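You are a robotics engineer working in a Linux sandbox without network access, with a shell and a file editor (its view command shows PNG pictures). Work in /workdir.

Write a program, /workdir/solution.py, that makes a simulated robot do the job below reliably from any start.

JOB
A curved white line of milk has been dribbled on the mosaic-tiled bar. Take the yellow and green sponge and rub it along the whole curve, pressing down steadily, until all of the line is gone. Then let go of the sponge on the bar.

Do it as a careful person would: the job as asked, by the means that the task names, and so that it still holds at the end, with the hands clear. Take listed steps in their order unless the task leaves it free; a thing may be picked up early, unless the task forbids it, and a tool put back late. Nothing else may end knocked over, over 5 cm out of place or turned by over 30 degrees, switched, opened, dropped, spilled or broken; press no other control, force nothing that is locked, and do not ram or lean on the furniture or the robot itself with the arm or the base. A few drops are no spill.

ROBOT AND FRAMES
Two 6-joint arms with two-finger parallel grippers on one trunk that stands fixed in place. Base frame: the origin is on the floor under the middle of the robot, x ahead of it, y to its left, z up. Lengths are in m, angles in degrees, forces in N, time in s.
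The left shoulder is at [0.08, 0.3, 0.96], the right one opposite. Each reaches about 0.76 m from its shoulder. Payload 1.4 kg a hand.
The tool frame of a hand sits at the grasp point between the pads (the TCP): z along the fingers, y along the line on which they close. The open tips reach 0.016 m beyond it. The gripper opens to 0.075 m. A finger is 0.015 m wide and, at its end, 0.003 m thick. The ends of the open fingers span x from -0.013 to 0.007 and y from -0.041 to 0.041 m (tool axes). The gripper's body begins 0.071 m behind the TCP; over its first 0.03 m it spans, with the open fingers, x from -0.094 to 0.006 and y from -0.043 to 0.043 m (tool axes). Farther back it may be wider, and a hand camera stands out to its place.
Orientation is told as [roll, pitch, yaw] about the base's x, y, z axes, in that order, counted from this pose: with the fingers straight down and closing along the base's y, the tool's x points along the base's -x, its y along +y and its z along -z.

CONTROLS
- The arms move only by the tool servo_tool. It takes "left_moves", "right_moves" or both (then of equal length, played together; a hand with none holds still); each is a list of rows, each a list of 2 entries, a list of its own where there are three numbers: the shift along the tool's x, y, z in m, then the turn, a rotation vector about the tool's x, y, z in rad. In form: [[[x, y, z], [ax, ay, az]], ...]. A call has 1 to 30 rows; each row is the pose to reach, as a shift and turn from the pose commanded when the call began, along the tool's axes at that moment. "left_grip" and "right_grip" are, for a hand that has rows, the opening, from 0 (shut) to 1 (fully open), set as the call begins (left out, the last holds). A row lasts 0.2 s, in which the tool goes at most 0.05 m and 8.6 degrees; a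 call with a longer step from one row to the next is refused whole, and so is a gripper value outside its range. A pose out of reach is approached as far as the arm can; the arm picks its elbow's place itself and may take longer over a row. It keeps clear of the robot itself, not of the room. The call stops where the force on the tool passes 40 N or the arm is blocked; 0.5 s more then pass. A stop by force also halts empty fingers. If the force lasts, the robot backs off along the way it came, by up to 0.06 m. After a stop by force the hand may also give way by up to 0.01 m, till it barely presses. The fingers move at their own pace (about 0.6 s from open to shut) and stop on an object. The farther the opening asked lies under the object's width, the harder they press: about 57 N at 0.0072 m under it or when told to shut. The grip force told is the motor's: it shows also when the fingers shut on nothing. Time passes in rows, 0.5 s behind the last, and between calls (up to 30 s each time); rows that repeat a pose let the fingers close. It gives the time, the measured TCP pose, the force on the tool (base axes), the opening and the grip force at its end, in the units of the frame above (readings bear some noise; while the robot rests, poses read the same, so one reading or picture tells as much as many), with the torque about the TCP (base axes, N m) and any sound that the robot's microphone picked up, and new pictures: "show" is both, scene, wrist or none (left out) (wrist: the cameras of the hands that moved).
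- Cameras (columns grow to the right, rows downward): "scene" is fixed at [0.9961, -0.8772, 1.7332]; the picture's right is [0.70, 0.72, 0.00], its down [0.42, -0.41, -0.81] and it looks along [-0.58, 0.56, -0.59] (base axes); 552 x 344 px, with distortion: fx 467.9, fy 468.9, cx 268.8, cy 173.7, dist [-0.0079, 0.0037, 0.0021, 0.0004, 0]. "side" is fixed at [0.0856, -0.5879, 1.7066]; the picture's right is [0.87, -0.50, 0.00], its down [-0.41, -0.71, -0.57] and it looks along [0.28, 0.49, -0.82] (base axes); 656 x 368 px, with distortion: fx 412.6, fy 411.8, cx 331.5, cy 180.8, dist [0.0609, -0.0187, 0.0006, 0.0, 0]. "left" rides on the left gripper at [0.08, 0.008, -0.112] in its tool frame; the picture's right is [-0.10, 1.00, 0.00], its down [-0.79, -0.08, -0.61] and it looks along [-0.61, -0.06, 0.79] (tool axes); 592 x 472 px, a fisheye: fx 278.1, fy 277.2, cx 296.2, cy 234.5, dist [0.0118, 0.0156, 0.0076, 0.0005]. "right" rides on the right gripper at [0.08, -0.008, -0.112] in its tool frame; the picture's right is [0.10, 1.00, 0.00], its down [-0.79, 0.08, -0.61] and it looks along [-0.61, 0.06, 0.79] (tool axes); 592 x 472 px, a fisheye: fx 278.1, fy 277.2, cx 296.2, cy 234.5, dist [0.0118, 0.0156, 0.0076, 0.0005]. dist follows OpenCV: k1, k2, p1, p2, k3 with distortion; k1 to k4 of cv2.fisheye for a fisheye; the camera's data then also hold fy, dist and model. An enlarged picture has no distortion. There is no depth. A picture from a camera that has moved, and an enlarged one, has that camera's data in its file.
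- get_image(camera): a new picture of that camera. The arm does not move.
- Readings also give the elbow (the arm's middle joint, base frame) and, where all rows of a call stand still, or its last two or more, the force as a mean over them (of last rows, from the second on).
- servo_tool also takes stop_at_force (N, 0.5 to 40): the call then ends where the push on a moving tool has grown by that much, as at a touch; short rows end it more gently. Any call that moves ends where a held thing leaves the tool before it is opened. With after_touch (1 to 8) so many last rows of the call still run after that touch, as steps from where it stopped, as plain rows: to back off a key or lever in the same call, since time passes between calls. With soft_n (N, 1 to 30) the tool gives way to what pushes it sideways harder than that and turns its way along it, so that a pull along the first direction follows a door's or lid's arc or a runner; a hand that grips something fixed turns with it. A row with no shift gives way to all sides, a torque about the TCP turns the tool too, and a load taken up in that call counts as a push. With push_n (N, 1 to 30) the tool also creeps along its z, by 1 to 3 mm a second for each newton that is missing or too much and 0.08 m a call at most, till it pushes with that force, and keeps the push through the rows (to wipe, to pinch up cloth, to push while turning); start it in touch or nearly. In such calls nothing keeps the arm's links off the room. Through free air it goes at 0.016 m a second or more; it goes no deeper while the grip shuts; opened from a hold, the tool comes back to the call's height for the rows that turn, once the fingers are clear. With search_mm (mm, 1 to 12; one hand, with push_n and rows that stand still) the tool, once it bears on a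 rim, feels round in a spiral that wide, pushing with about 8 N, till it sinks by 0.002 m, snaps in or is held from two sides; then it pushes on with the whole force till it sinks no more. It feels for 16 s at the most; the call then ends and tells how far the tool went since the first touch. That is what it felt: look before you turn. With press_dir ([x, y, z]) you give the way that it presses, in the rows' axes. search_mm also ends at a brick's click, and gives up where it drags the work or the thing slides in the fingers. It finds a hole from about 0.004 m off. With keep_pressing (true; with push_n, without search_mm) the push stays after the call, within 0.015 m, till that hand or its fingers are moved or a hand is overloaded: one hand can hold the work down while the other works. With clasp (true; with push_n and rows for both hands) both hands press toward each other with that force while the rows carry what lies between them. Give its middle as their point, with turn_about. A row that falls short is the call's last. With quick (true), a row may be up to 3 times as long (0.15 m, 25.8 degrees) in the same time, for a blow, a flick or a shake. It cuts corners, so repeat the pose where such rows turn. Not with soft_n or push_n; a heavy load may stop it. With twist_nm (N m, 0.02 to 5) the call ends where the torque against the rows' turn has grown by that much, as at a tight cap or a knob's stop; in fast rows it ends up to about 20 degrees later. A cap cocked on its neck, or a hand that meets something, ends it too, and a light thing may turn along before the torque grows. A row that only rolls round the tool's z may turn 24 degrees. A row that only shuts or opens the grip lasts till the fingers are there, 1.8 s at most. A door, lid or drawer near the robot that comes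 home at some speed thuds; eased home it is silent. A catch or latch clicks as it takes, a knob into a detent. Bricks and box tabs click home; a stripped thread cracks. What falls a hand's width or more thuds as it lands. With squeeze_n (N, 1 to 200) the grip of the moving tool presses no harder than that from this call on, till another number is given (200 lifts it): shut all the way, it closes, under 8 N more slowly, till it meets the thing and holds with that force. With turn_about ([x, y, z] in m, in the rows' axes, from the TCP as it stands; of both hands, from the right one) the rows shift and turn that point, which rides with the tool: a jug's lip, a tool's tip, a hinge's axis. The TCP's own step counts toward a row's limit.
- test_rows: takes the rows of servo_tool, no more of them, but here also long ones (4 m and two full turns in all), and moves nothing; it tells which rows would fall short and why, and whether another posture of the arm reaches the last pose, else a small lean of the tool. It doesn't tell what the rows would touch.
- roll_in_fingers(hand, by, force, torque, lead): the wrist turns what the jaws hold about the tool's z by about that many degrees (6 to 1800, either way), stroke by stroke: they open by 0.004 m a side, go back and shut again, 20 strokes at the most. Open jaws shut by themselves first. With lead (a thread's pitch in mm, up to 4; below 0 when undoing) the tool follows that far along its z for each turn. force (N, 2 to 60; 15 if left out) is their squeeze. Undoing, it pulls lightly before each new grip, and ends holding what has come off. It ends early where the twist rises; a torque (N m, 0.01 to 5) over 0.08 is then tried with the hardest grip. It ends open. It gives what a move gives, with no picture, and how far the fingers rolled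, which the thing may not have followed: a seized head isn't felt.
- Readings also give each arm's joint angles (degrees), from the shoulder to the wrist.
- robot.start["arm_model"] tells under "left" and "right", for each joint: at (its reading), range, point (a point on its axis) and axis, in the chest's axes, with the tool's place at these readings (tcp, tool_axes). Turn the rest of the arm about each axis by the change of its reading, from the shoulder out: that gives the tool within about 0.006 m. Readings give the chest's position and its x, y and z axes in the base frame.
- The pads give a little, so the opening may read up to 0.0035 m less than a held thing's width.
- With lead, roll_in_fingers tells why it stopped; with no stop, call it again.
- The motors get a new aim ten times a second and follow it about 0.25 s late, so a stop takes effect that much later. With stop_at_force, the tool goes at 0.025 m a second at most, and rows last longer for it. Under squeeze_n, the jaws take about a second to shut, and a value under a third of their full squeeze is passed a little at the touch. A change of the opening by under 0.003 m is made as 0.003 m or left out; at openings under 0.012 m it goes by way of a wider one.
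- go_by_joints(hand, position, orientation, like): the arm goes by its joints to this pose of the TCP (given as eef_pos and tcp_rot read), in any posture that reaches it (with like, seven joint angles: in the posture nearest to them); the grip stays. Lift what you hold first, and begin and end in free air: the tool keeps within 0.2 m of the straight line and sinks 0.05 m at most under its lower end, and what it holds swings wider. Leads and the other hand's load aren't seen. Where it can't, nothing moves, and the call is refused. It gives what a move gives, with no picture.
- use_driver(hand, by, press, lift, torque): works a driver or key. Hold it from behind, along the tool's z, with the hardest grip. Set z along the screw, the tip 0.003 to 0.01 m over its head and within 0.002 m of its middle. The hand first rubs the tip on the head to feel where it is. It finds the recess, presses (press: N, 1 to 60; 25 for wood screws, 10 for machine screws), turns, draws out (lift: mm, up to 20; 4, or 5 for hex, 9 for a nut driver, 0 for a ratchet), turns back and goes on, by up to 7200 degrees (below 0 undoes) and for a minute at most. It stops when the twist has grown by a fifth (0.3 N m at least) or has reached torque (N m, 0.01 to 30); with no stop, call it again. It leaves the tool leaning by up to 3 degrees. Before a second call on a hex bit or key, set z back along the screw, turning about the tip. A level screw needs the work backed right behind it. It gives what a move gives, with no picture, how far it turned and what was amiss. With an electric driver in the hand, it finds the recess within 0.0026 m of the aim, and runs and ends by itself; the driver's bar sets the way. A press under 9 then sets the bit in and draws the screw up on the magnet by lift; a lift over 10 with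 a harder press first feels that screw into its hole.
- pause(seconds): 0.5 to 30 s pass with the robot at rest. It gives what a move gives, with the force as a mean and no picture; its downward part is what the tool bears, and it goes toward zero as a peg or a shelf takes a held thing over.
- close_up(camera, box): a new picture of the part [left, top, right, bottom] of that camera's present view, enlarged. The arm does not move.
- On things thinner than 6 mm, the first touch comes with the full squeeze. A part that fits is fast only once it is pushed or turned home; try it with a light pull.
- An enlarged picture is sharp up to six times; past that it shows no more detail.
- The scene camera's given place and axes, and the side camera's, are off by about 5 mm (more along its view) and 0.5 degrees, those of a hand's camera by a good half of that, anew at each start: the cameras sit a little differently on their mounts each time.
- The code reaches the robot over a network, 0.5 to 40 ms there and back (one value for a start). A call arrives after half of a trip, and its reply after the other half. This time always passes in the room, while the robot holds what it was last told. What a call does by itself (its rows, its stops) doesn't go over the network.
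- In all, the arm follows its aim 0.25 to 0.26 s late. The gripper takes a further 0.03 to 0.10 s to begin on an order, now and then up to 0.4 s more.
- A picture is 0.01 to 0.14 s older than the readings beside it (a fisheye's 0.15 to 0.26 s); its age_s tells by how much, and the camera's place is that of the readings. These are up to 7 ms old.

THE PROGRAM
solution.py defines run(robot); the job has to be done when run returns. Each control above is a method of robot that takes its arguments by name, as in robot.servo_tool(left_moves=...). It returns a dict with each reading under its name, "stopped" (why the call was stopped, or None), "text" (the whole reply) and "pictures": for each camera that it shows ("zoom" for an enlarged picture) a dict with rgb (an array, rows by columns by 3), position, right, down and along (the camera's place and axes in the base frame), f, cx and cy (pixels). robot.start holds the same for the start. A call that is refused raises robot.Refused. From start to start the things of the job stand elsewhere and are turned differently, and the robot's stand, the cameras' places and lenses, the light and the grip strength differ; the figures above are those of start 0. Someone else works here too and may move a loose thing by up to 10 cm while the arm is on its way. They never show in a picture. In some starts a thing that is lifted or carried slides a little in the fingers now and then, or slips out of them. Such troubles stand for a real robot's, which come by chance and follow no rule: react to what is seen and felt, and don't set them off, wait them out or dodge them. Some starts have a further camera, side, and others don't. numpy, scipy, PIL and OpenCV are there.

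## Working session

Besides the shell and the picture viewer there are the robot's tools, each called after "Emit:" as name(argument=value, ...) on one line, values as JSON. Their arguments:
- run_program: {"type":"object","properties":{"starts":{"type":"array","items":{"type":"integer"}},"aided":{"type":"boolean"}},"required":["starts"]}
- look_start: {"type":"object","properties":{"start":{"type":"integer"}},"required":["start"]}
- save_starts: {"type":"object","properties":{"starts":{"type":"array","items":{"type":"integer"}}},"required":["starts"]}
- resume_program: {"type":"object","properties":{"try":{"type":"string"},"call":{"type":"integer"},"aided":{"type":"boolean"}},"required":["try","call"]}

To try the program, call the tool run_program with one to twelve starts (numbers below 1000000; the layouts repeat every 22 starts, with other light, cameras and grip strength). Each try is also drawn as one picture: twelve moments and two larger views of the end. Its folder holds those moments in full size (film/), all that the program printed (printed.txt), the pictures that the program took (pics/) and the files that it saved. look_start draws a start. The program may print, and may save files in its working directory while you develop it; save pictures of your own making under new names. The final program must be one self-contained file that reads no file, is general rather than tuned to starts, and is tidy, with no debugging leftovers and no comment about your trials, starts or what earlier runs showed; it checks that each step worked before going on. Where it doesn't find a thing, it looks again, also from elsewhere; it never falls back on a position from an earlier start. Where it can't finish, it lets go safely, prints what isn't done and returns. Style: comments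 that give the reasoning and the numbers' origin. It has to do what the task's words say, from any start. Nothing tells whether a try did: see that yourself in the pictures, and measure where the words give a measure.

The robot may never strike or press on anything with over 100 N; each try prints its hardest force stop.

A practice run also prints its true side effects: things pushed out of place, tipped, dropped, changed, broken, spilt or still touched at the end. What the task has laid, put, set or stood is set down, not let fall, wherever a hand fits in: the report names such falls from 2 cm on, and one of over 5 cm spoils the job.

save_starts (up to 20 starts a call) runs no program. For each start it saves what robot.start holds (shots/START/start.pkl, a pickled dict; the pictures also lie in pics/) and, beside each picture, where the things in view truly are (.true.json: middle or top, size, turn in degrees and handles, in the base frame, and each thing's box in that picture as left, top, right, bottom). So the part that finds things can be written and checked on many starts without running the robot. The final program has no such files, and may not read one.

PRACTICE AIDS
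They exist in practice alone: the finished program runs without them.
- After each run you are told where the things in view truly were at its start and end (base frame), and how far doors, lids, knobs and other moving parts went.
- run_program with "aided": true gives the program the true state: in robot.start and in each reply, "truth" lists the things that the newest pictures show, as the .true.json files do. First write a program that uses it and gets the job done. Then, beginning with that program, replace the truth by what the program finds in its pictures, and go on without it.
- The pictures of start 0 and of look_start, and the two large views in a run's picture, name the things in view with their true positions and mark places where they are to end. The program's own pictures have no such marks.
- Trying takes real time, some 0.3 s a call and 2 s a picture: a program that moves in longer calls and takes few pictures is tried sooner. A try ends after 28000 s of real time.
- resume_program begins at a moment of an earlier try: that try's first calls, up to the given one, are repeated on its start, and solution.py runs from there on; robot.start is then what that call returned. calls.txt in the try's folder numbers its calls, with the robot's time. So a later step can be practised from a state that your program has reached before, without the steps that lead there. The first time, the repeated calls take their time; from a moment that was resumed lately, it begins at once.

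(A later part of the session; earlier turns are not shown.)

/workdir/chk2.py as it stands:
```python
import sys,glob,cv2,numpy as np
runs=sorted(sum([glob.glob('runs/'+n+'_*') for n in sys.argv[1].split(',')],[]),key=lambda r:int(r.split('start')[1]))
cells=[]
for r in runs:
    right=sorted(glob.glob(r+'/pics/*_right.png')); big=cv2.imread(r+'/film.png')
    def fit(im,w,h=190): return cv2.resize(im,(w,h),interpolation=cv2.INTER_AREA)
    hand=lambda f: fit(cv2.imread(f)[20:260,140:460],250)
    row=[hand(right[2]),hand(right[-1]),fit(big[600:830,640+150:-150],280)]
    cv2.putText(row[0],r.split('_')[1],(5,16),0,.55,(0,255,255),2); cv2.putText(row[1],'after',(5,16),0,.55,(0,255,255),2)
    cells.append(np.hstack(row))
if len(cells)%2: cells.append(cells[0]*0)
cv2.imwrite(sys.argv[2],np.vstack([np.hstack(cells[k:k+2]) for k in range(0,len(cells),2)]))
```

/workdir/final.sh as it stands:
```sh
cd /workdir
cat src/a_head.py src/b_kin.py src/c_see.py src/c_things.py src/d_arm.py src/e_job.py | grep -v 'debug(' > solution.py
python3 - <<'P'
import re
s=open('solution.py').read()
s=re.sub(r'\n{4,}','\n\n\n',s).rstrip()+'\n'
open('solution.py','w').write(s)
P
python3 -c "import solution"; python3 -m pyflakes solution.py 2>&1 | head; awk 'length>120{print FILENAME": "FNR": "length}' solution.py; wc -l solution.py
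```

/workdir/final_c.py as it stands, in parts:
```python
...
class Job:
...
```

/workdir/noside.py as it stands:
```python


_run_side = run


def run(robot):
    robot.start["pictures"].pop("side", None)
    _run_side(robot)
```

View /workdir/v/a.png

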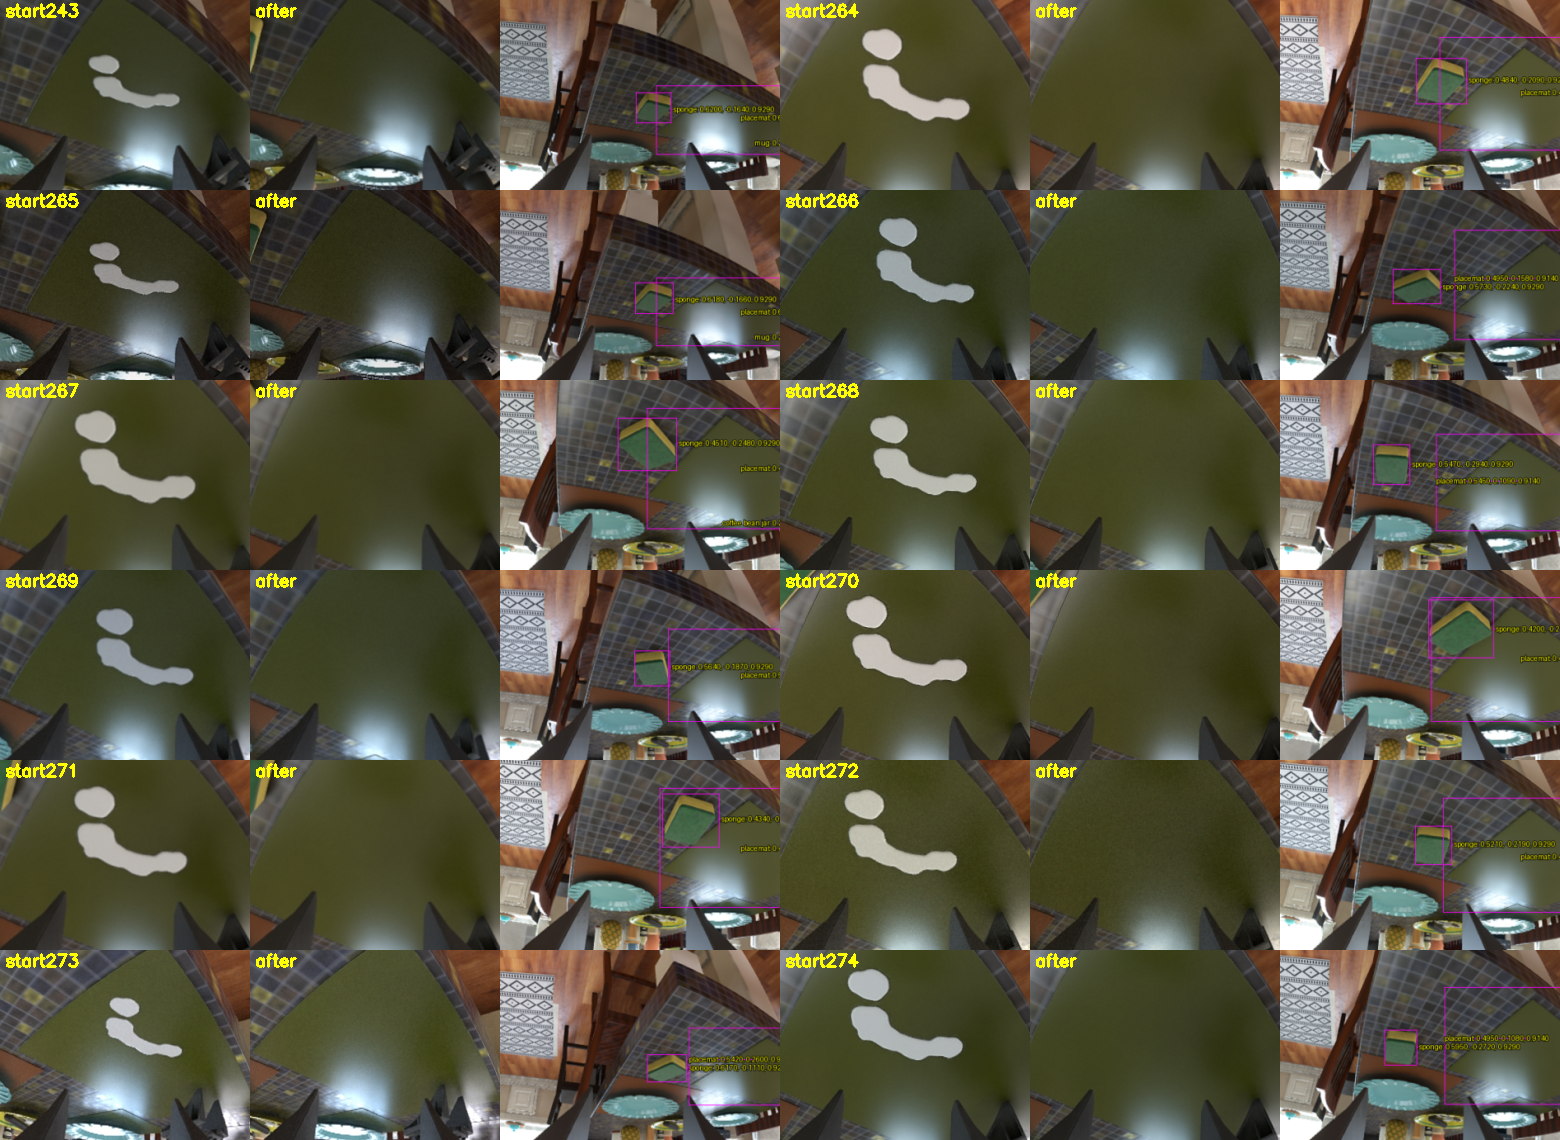

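View /workdir/v/b.png

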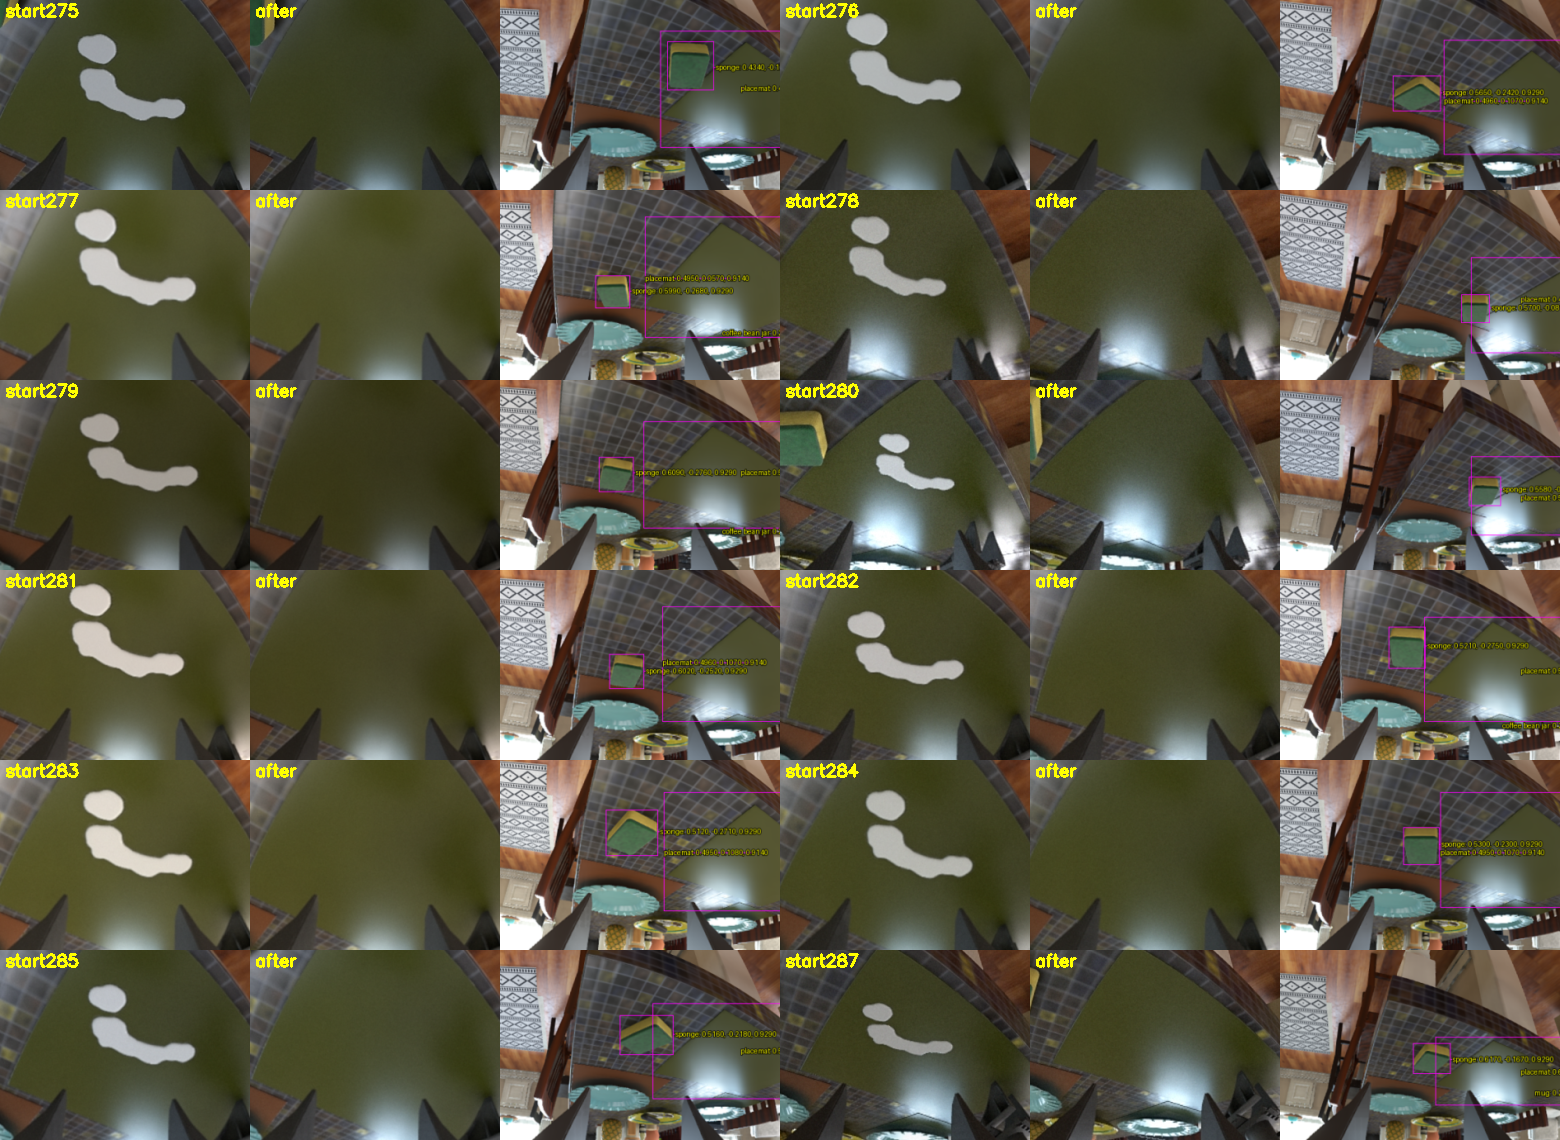

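```bash
cd /workdir && cp final_c.py solution.py && cat noside.py >> solution.py && cat >> solution.py <<'EOF'


_pin_pose, _count = Job.pin_pose, [0]


def _forced(self, milk, mat):
    _count[0] += 1
    pose = _pin_pose(self, milk, mat)
    print(_count[0], None if pose is None else pose[0].round(3), mat.min(0).round(3), mat.max(0).round(3))
    return pose if _count[0] > 3 else None


Job.pin_pose = _forced
EOF
python3 -c "import solution"
```

```text
(no output)
```

Emit:
run_program(starts=[243,289,295,300])

```text
start 243: the program ran to its end; ended at 158 s after 91 calls; force stops 0; side effects: none; picture: runs/040_start243/film.png
truly, at the start (base frame, m): sponge middle [0.627, -0.196, 0.929]; placemat middle [0.645, 0.157, 0.914], turned -90.0 degrees; mug middle [0.279, 0.657, 0.961], turned -130.0 degrees
truly, at the end (base frame, m): sponge middle [0.619, -0.162, 0.929]; placemat middle [0.646, 0.159, 0.914], turned -90.0 degrees; mug middle [0.279, 0.657, 0.961], turned -130.0 degrees
1 [0.575 0.282 0.933] [[ 0.479 -0.071]] [[0.806 0.382]]
2 [0.575 0.282 0.933] [[ 0.479 -0.071]] [[0.806 0.382]]
3 [0.575 0.282 0.933] [[ 0.479 -0.071]] [[0.806 0.382]]
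4 [0.575 0.282 0.933] [[ 0.479 -0.071]] [[0.806 0.382]]

start 289: the program ran to its end; ended at 121 s after 69 calls; force stops 0; side effects: none; picture: runs/040_start289/film.png
truly, at the start (base frame, m): sponge middle [0.451, -0.287, 0.929]; placemat middle [0.495, 0.057, 0.914], turned -90.0 degrees; mug middle [0.129, 0.557, 0.961], turned -130.0 degrees; coffee bean jar middle [0.22, 0.69, 0.973], turned -90.0 degrees; ground coffee glass middle [0.36, 0.72, 0.951], turned -90.0 degrees
truly, at the end (base frame, m): sponge middle [0.451, -0.247, 0.929]; placemat middle [0.494, 0.06, 0.914], turned -90.0 degrees; mug middle [0.129, 0.557, 0.961], turned -130.0 degrees; coffee bean jar middle [0.22, 0.69, 0.973], turned -90.0 degrees
1 [0.433 0.185 0.933] [[ 0.324 -0.179]] [[0.657 0.286]]
2 [0.433 0.185 0.933] [[ 0.324 -0.179]] [[0.657 0.286]]
3 [0.433 0.185 0.933] [[ 0.324 -0.179]] [[0.657 0.286]]
4 [0.433 0.185 0.933] [[ 0.324 -0.182]] [[0.657 0.286]]

start 295: the program ran to its end; ended at 155 s after 88 calls; force stops 0; side effects: none; picture: runs/040_start295/film.png
truly, at the start (base frame, m): sponge middle [0.634, -0.136, 0.929]; placemat middle [0.545, 0.257, 0.914], turned -90.0 degrees
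truly, at the end (base frame, m): sponge middle [0.619, -0.112, 0.929]; placemat middle [0.543, 0.259, 0.914], turned -90.0 degrees
1 [0.488 0.382 0.933] [[0.382 0.031]] [[0.709 0.502]]
2 [0.488 0.382 0.933] [[0.382 0.031]] [[0.709 0.502]]
3 [0.488 0.382 0.933] [[0.382 0.031]] [[0.709 0.502]]
4 [0.488 0.382 0.933] [[0.382 0.031]] [[0.709 0.502]]

start 300: the program ran to its end; ended at 148 s after 89 calls; force stops 0; side effects: none; picture: runs/040_start300/film.png
truly, at the start (base frame, m): sponge middle [0.56, -0.071, 0.929]; mug middle [0.129, 0.707, 0.961], turned -130.0 degrees; coffee bean jar middle [0.22, 0.84, 0.973], turned -90.0 degrees; placemat middle [0.495, 0.207, 0.914], turned -90.0 degrees; ground coffee glass middle [0.36, 0.87, 0.951], turned -90.0 degrees
truly, at the end (base frame, m): sponge middle [0.56, -0.071, 0.929]; placemat middle [0.496, 0.209, 0.914], turned -90.0 degrees
1 [0.44  0.338 0.933] [[ 0.329 -0.024]] [[0.662 0.432]]
2 [0.44  0.338 0.933] [[ 0.329 -0.024]] [[0.662 0.432]]
3 [0.44  0.338 0.933] [[ 0.329 -0.024]] [[0.662 0.432]]
4 [0.44  0.338 0.933] [[ 0.329 -0.024]] [[0.662 0.432]]
```

```bash
cd /workdir && sh final.sh 2>/dev/null; cmp solution.py final_c.py && echo same; grep -nE "debug|pickle|open\(|truth|_forced|start [0-9]" solution.py; tail -9 solution.py
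```

```text
python3.13: No module named pyflakes
1122 solution.py
same


def run(robot):
    job = Job(robot)
    for step, purpose in ((job.work, "wiping up the milk"), (job.stand_back, "letting go and standing back")):
        try:
            step()
        except (Unfinished, robot.Refused) as trouble:
            print(f"Not done: {purpose} ({trouble})")
```

Emit:
run_program(starts=[308,309,310,311,312,313,314,315,316,317,318])

```text
start 308: the program ran to its end; ended at 133 s after 75 calls; force stops 0; side effects: none; picture: runs/041_start308/film.png
truly, at the start (base frame, m): sponge middle [0.49, -0.244, 0.929]; placemat middle [0.495, 0.107, 0.914], turned -90.0 degrees; mug middle [0.129, 0.607, 0.961], turned -130.0 degrees
truly, at the end (base frame, m): sponge middle [0.483, -0.202, 0.929]; placemat middle [0.494, 0.11, 0.914], turned -90.0 degrees; mug middle [0.129, 0.607, 0.961], turned -130.0 degrees

start 309: the program ran to its end; ended at 144 s after 81 calls; force stops 0; side effects: none; picture: runs/041_start309/film.png
truly, at the start (base frame, m): sponge middle [0.627, -0.196, 0.929]; placemat middle [0.645, 0.157, 0.914], turned -90.0 degrees; mug middle [0.279, 0.657, 0.961], turned -130.0 degrees
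truly, at the end (base frame, m): sponge middle [0.619, -0.168, 0.929]; placemat middle [0.645, 0.158, 0.914], turned -90.0 degrees; mug middle [0.279, 0.657, 0.961], turned -130.0 degrees

start 310: the program ran to its end; ended at 128 s after 67 calls; force stops 0; side effects: none; picture: runs/041_start310/film.png
truly, at the start (base frame, m): sponge middle [0.594, -0.261, 0.929]; mug middle [0.129, 0.657, 0.961], turned -130.0 degrees; coffee bean jar middle [0.22, 0.79, 0.973], turned -90.0 degrees; ground coffee glass middle [0.36, 0.82, 0.951], turned -90.0 degrees; placemat middle [0.495, 0.157, 0.914], turned -90.0 degrees
truly, at the end (base frame, m): sponge middle [0.573, -0.223, 0.929]; placemat middle [0.495, 0.159, 0.914], turned -90.0 degrees

start 311: the program ran to its end; ended at 119 s after 66 calls; force stops 0; side effects: none; picture: runs/041_start311/film.png
truly, at the start (base frame, m): sponge middle [0.451, -0.287, 0.929]; placemat middle [0.495, 0.057, 0.914], turned -90.0 degrees; mug middle [0.129, 0.557, 0.961], turned -130.0 degrees; coffee bean jar middle [0.22, 0.69, 0.973], turned -90.0 degrees; ground coffee glass middle [0.36, 0.72, 0.951], turned -90.0 degrees
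truly, at the end (base frame, m): sponge middle [0.451, -0.245, 0.929]; placemat middle [0.495, 0.06, 0.914], turned -90.0 degrees; mug middle [0.129, 0.557, 0.961], turned -130.0 degrees; coffee bean jar middle [0.22, 0.69, 0.973], turned -90.0 degrees

start 312: the program ran to its end; ended at 124 s after 65 calls; force stops 0; side effects: none; picture: runs/041_start312/film.png
truly, at the start (base frame, m): sponge middle [0.553, -0.332, 0.929]; placemat middle [0.545, 0.107, 0.914], turned -90.0 degrees; mug middle [0.179, 0.607, 0.961], turned -130.0 degrees; coffee bean jar middle [0.27, 0.74, 0.973], turned -90.0 degrees
truly, at the end (base frame, m): sponge middle [0.547, -0.294, 0.929]; placemat middle [0.545, 0.11, 0.914], turned -90.0 degrees; mug middle [0.179, 0.607, 0.961], turned -130.0 degrees

start 313: the program ran to its end; ended at 128 s after 68 calls; force stops 0; side effects: none; picture: runs/041_start313/film.png
truly, at the start (base frame, m): sponge middle [0.571, -0.225, 0.929]; placemat middle [0.545, 0.157, 0.914], turned -90.0 degrees
truly, at the end (base frame, m): sponge middle [0.563, -0.187, 0.929]; placemat middle [0.544, 0.16, 0.914], turned -90.0 degrees

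start 314: the program ran to its end; ended at 119 s after 65 calls; force stops 0; side effects: none; picture: runs/041_start314/film.png
truly, at the start (base frame, m): sponge middle [0.421, -0.213, 0.929]; mug middle [0.129, 0.557, 0.961], turned -130.0 degrees; placemat middle [0.495, 0.057, 0.914], turned -90.0 degrees; coffee bean jar middle [0.22, 0.69, 0.973], turned -90.0 degrees; ground coffee glass middle [0.36, 0.72, 0.951], turned -90.0 degrees
truly, at the end (base frame, m): sponge middle [0.42, -0.212, 0.929]; placemat middle [0.495, 0.06, 0.914], turned -90.0 degrees; mug middle [0.129, 0.557, 0.961], turned -130.0 degrees; coffee bean jar middle [0.22, 0.69, 0.973], turned -90.0 degrees

start 315: the program ran to its end; ended at 115 s after 63 calls; force stops 0; side effects: none; picture: runs/041_start315/film.png
truly, at the start (base frame, m): sponge middle [0.434, -0.176, 0.929]; placemat middle [0.495, 0.107, 0.914], turned -90.0 degrees; mug middle [0.129, 0.607, 0.961], turned -130.0 degrees
truly, at the end (base frame, m): sponge middle [0.433, -0.176, 0.929]; placemat middle [0.495, 0.108, 0.914], turned -90.0 degrees; mug middle [0.129, 0.607, 0.961], turned -130.0 degrees

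start 316: the program ran to its end; ended at 120 s after 64 calls; force stops 0; side effects: none; picture: runs/041_start316/film.png
truly, at the start (base frame, m): sponge middle [0.532, -0.261, 0.929]; placemat middle [0.495, 0.107, 0.914], turned -90.0 degrees; mug middle [0.129, 0.607, 0.961], turned -130.0 degrees
truly, at the end (base frame, m): sponge middle [0.521, -0.221, 0.929]; placemat middle [0.495, 0.109, 0.914], turned -90.0 degrees; mug middle [0.129, 0.607, 0.961], turned -130.0 degrees

start 317: the program ran to its end; ended at 150 s after 85 calls; force stops 0; side effects: none; picture: runs/041_start317/film.png
truly, at the start (base frame, m): sponge middle [0.634, -0.136, 0.929]; placemat middle [0.545, 0.257, 0.914], turned -90.0 degrees
truly, at the end (base frame, m): sponge middle [0.619, -0.109, 0.929]; placemat middle [0.543, 0.258, 0.914], turned -90.0 degrees

start 318: the program ran to its end; ended at 139 s after 74 calls; force stops 0; side effects: none; picture: runs/041_start318/film.png
truly, at the start (base frame, m): sponge middle [0.609, -0.318, 0.929]; placemat middle [0.495, 0.107, 0.914], turned -90.0 degrees
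truly, at the end (base frame, m): sponge middle [0.593, -0.267, 0.929]; placemat middle [0.494, 0.107, 0.914], turned -90.0 degrees; mug middle [0.129, 0.607, 0.961], turned -130.0 degrees
```

Emit:
run_program(starts=[319,320,321,322,323,324,325,326,327,328,329])

```text
start 319: the program ran to its end; ended at 137 s after 79 calls; force stops 0; side effects: none; picture: runs/042_start319/film.png
truly, at the start (base frame, m): sponge middle [0.425, -0.203, 0.929]; placemat middle [0.495, 0.107, 0.914], turned -90.0 degrees; mug middle [0.129, 0.607, 0.961], turned -130.0 degrees
truly, at the end (base frame, m): sponge middle [0.429, -0.181, 0.929]; placemat middle [0.494, 0.109, 0.914], turned -90.0 degrees

start 320: the program ran to its end; ended at 125 s after 68 calls; force stops 0; side effects: none; picture: runs/042_start320/film.png
truly, at the start (base frame, m): sponge middle [0.584, -0.277, 0.929]; placemat middle [0.495, 0.107, 0.914], turned -90.0 degrees; mug middle [0.129, 0.607, 0.961], turned -130.0 degrees
truly, at the end (base frame, m): sponge middle [0.563, -0.242, 0.929]; placemat middle [0.496, 0.107, 0.914], turned -90.0 degrees; mug middle [0.129, 0.607, 0.961], turned -130.0 degrees

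start 321: the program ran to its end; ended at 140 s after 74 calls; force stops 0; side effects: none; picture: runs/042_start321/film.png
truly, at the start (base frame, m): sponge middle [0.623, -0.32, 0.929]; mug middle [0.129, 0.557, 0.961], turned -130.0 degrees; placemat middle [0.495, 0.057, 0.914], turned -90.0 degrees; coffee bean jar middle [0.22, 0.69, 0.973], turned -90.0 degrees; ground coffee glass middle [0.36, 0.72, 0.951], turned -90.0 degrees
truly, at the end (base frame, m): sponge middle [0.605, -0.276, 0.929]; placemat middle [0.495, 0.057, 0.914], turned -90.0 degrees; mug middle [0.129, 0.557, 0.961], turned -130.0 degrees; coffee bean jar middle [0.22, 0.69, 0.973], turned -90.0 degrees

start 322: the program ran to its end; ended at 143 s after 80 calls; force stops 0; side effects: none; picture: runs/042_start322/film.png
truly, at the start (base frame, m): sponge middle [0.56, -0.071, 0.929]; mug middle [0.129, 0.707, 0.961], turned -130.0 degrees; coffee bean jar middle [0.22, 0.84, 0.973], turned -90.0 degrees; placemat middle [0.495, 0.207, 0.914], turned -90.0 degrees; ground coffee glass middle [0.36, 0.87, 0.951], turned -90.0 degrees
truly, at the end (base frame, m): sponge middle [0.565, -0.075, 0.929]; placemat middle [0.496, 0.207, 0.914], turned -90.0 degrees

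start 323: the program ran to its end; ended at 148 s after 83 calls; force stops 0; side effects: none; picture: runs/042_start323/film.png
truly, at the start (base frame, m): sponge middle [0.634, -0.322, 0.929]; mug middle [0.179, 0.557, 0.961], turned -130.0 degrees; placemat middle [0.545, 0.057, 0.914], turned -90.0 degrees; coffee bean jar middle [0.27, 0.69, 0.973], turned -90.0 degrees; ground coffee glass middle [0.41, 0.72, 0.951], turned -90.0 degrees
truly, at the end (base frame, m): sponge middle [0.614, -0.271, 0.929]; mug middle [0.179, 0.557, 0.961], turned -130.0 degrees; placemat middle [0.545, 0.059, 0.914], turned -90.0 degrees; coffee bean jar middle [0.27, 0.69, 0.973], turned -90.0 degrees

start 324: the program ran to its end; ended at 149 s after 82 calls; force stops 0; side effects: none; picture: runs/042_start324/film.png
truly, at the start (base frame, m): sponge middle [0.553, -0.024, 0.929]; placemat middle [0.545, 0.257, 0.914], turned -90.0 degrees
truly, at the end (base frame, m): sponge middle [0.552, -0.022, 0.929]; placemat middle [0.544, 0.257, 0.914], turned -90.0 degrees

start 325: the program ran to its end; ended at 139 s after 74 calls; force stops 0; side effects: none; picture: runs/042_start325/film.png
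truly, at the start (base frame, m): sponge middle [0.621, -0.293, 0.929]; placemat middle [0.495, 0.107, 0.914], turned -90.0 degrees
truly, at the end (base frame, m): sponge middle [0.602, -0.247, 0.929]; placemat middle [0.496, 0.106, 0.914], turned -90.0 degrees

start 326: the program ran to its end; ended at 123 s after 65 calls; force stops 0; side effects: none; picture: runs/042_start326/film.png
truly, at the start (base frame, m): sponge middle [0.522, -0.317, 0.929]; mug middle [0.179, 0.557, 0.961], turned -130.0 degrees; placemat middle [0.545, 0.057, 0.914], turned -90.0 degrees; coffee bean jar middle [0.27, 0.69, 0.973], turned -90.0 degrees; ground coffee glass middle [0.41, 0.72, 0.951], turned -90.0 degrees
truly, at the end (base frame, m): sponge middle [0.521, -0.275, 0.929]; mug middle [0.179, 0.557, 0.961], turned -130.0 degrees; placemat middle [0.545, 0.059, 0.914], turned -90.0 degrees; coffee bean jar middle [0.27, 0.69, 0.973], turned -90.0 degrees

start 327: the program ran to its end; ended at 124 s after 67 calls; force stops 0; side effects: none; picture: runs/042_start327/film.png
truly, at the start (base frame, m): sponge middle [0.525, -0.312, 0.929]; placemat middle [0.495, 0.107, 0.914], turned -90.0 degrees; mug middle [0.129, 0.607, 0.961], turned -130.0 degrees
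truly, at the end (base frame, m): sponge middle [0.513, -0.273, 0.929]; placemat middle [0.494, 0.109, 0.914], turned -90.0 degrees; mug middle [0.129, 0.607, 0.961], turned -130.0 degrees

start 328: the program ran to its end; ended at 119 s after 62 calls; force stops 0; side effects: none; picture: runs/042_start328/film.png
truly, at the start (base frame, m): sponge middle [0.544, -0.268, 0.929]; placemat middle [0.495, 0.107, 0.914], turned -90.0 degrees; mug middle [0.129, 0.607, 0.961], turned -130.0 degrees
truly, at the end (base frame, m): sponge middle [0.529, -0.231, 0.929]; placemat middle [0.495, 0.107, 0.914], turned -90.0 degrees; mug middle [0.129, 0.607, 0.961], turned -130.0 degrees

start 329: the program ran to its end; ended at 122 s after 62 calls; force stops 0; side effects: none; picture: runs/042_start329/film.png
truly, at the start (base frame, m): sponge middle [0.523, -0.259, 0.929]; placemat middle [0.545, 0.107, 0.914], turned -90.0 degrees; mug middle [0.179, 0.607, 0.961], turned -130.0 degrees; coffee bean jar middle [0.27, 0.74, 0.973], turned -90.0 degrees
truly, at the end (base frame, m): sponge middle [0.516, -0.218, 0.929]; placemat middle [0.545, 0.107, 0.914], turned -90.0 degrees; mug middle [0.179, 0.607, 0.961], turned -130.0 degrees
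```

```bash
cd /workdir && cmp solution.py final_c.py && echo same; python3 chk2.py 041 v/a.png && python3 chk2.py 042 v/b.png; cat runs/04[12]_*/printed.txt | wc -c
```

```text
same
0
```

View /workdir/v/a.png

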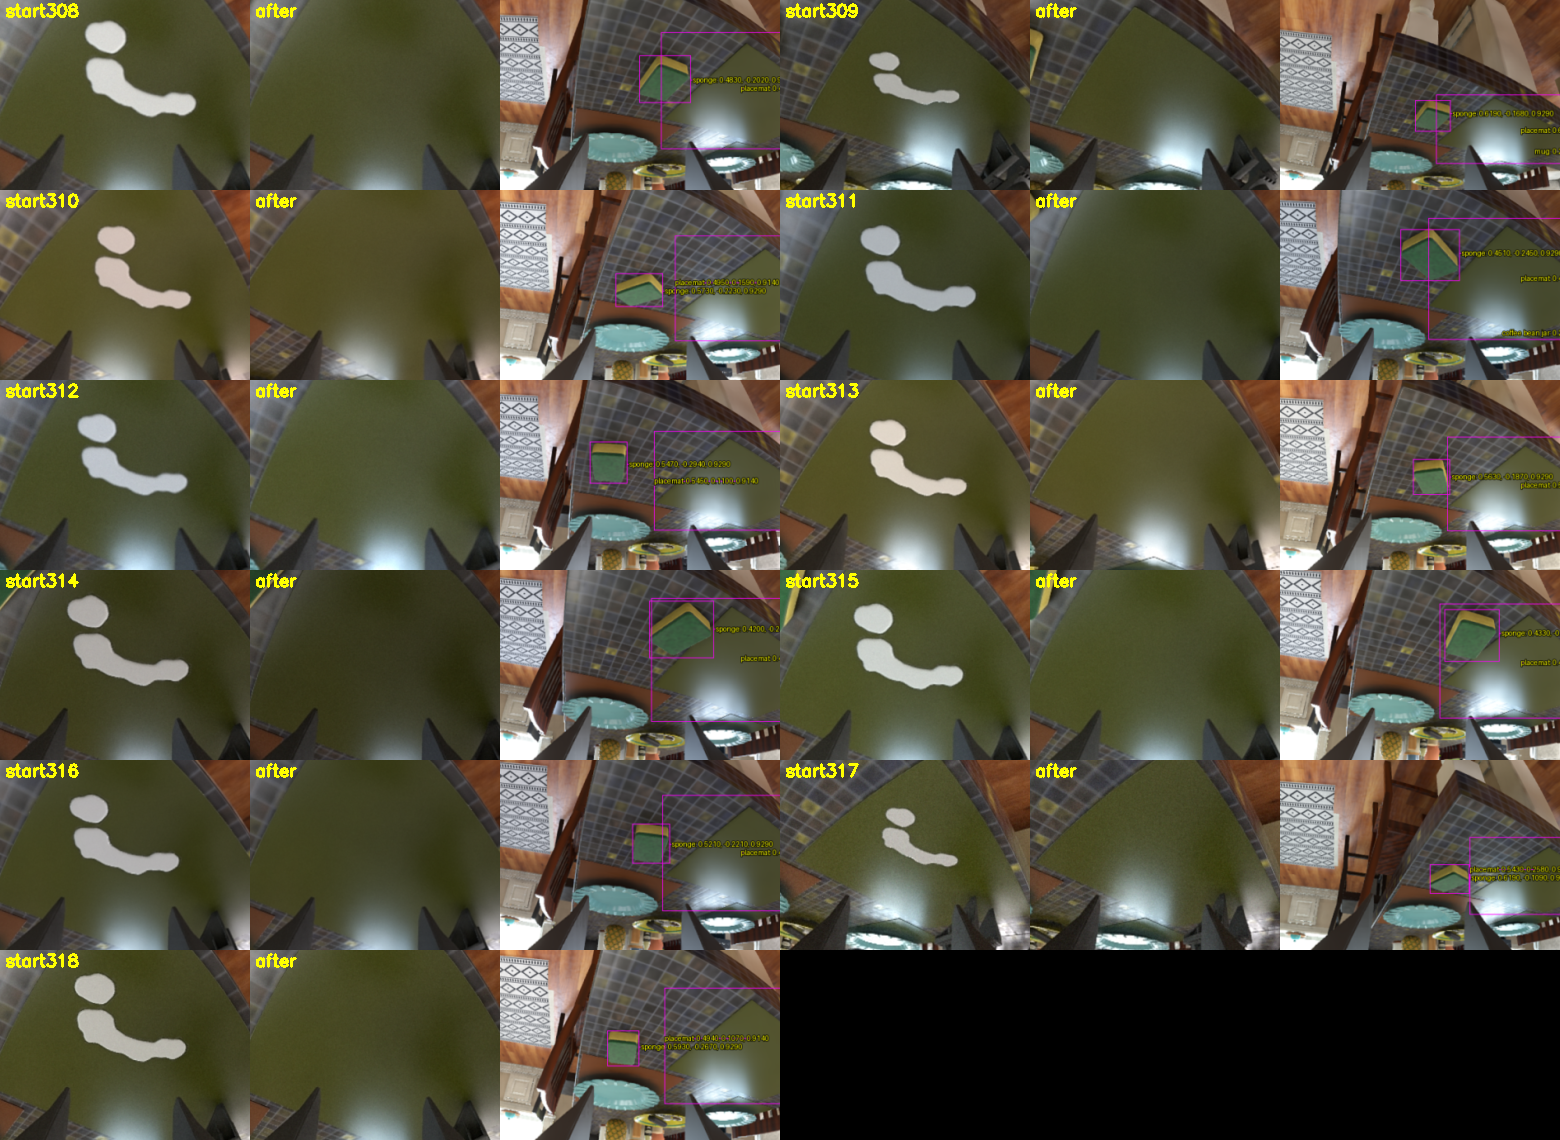

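View /workdir/v/b.png

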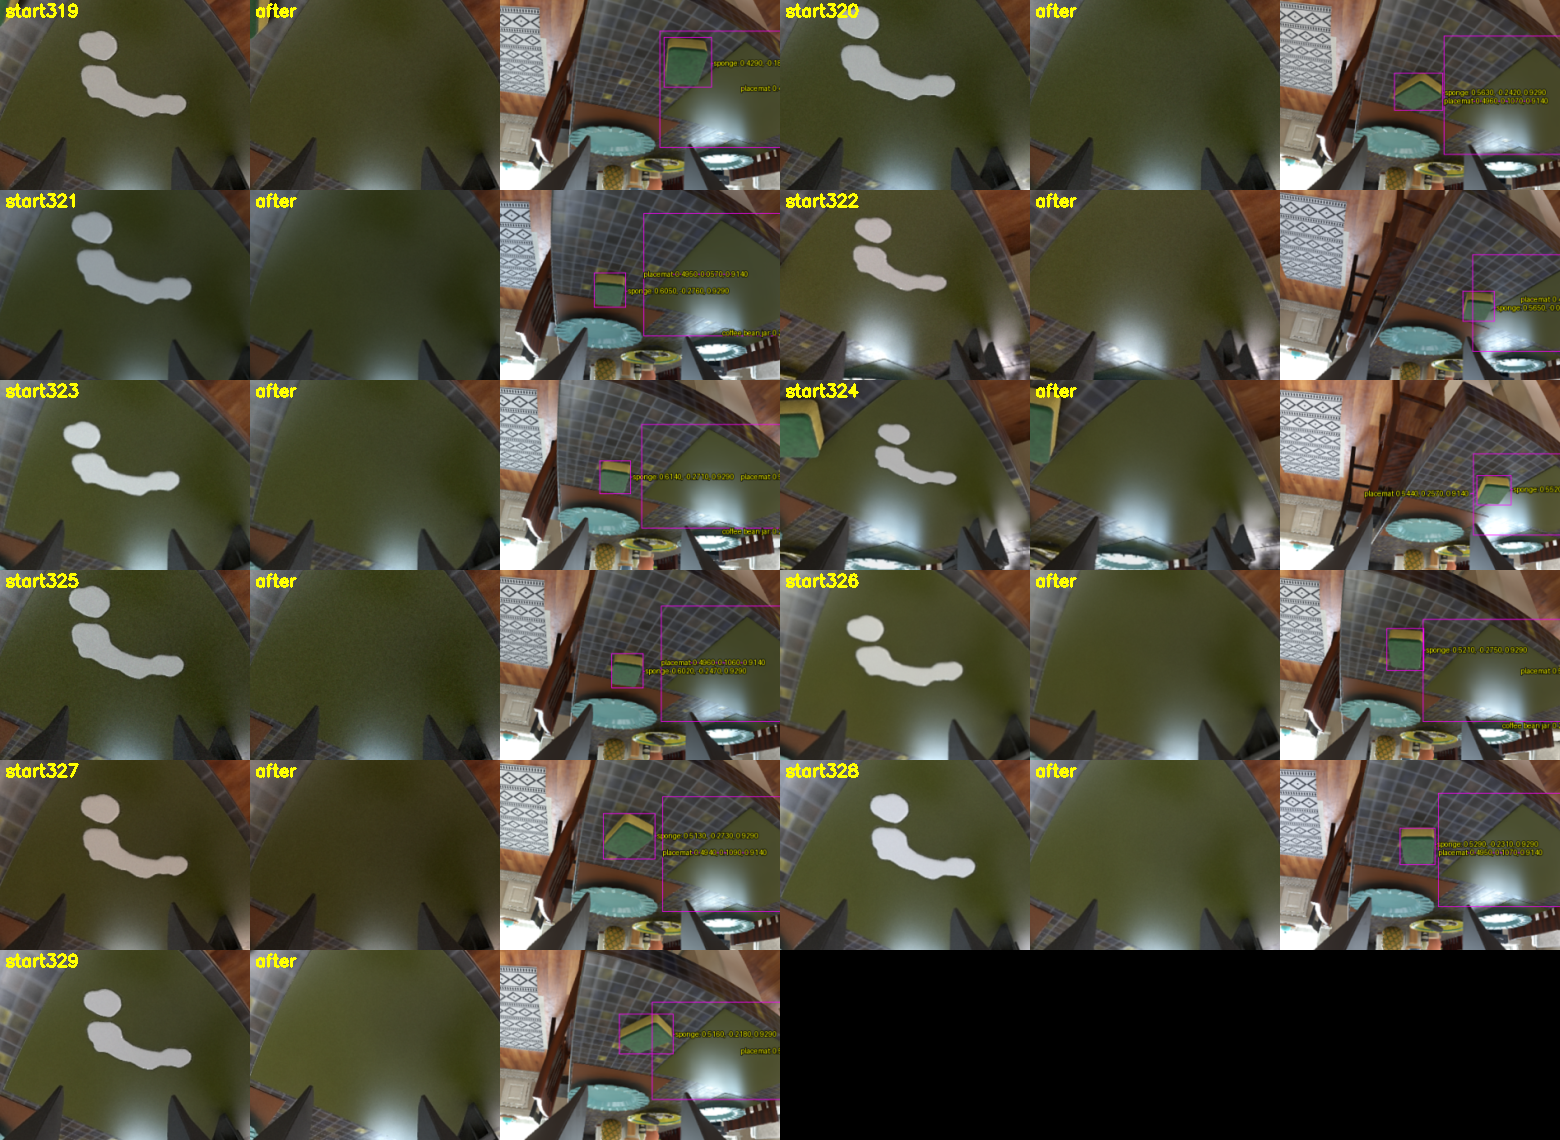

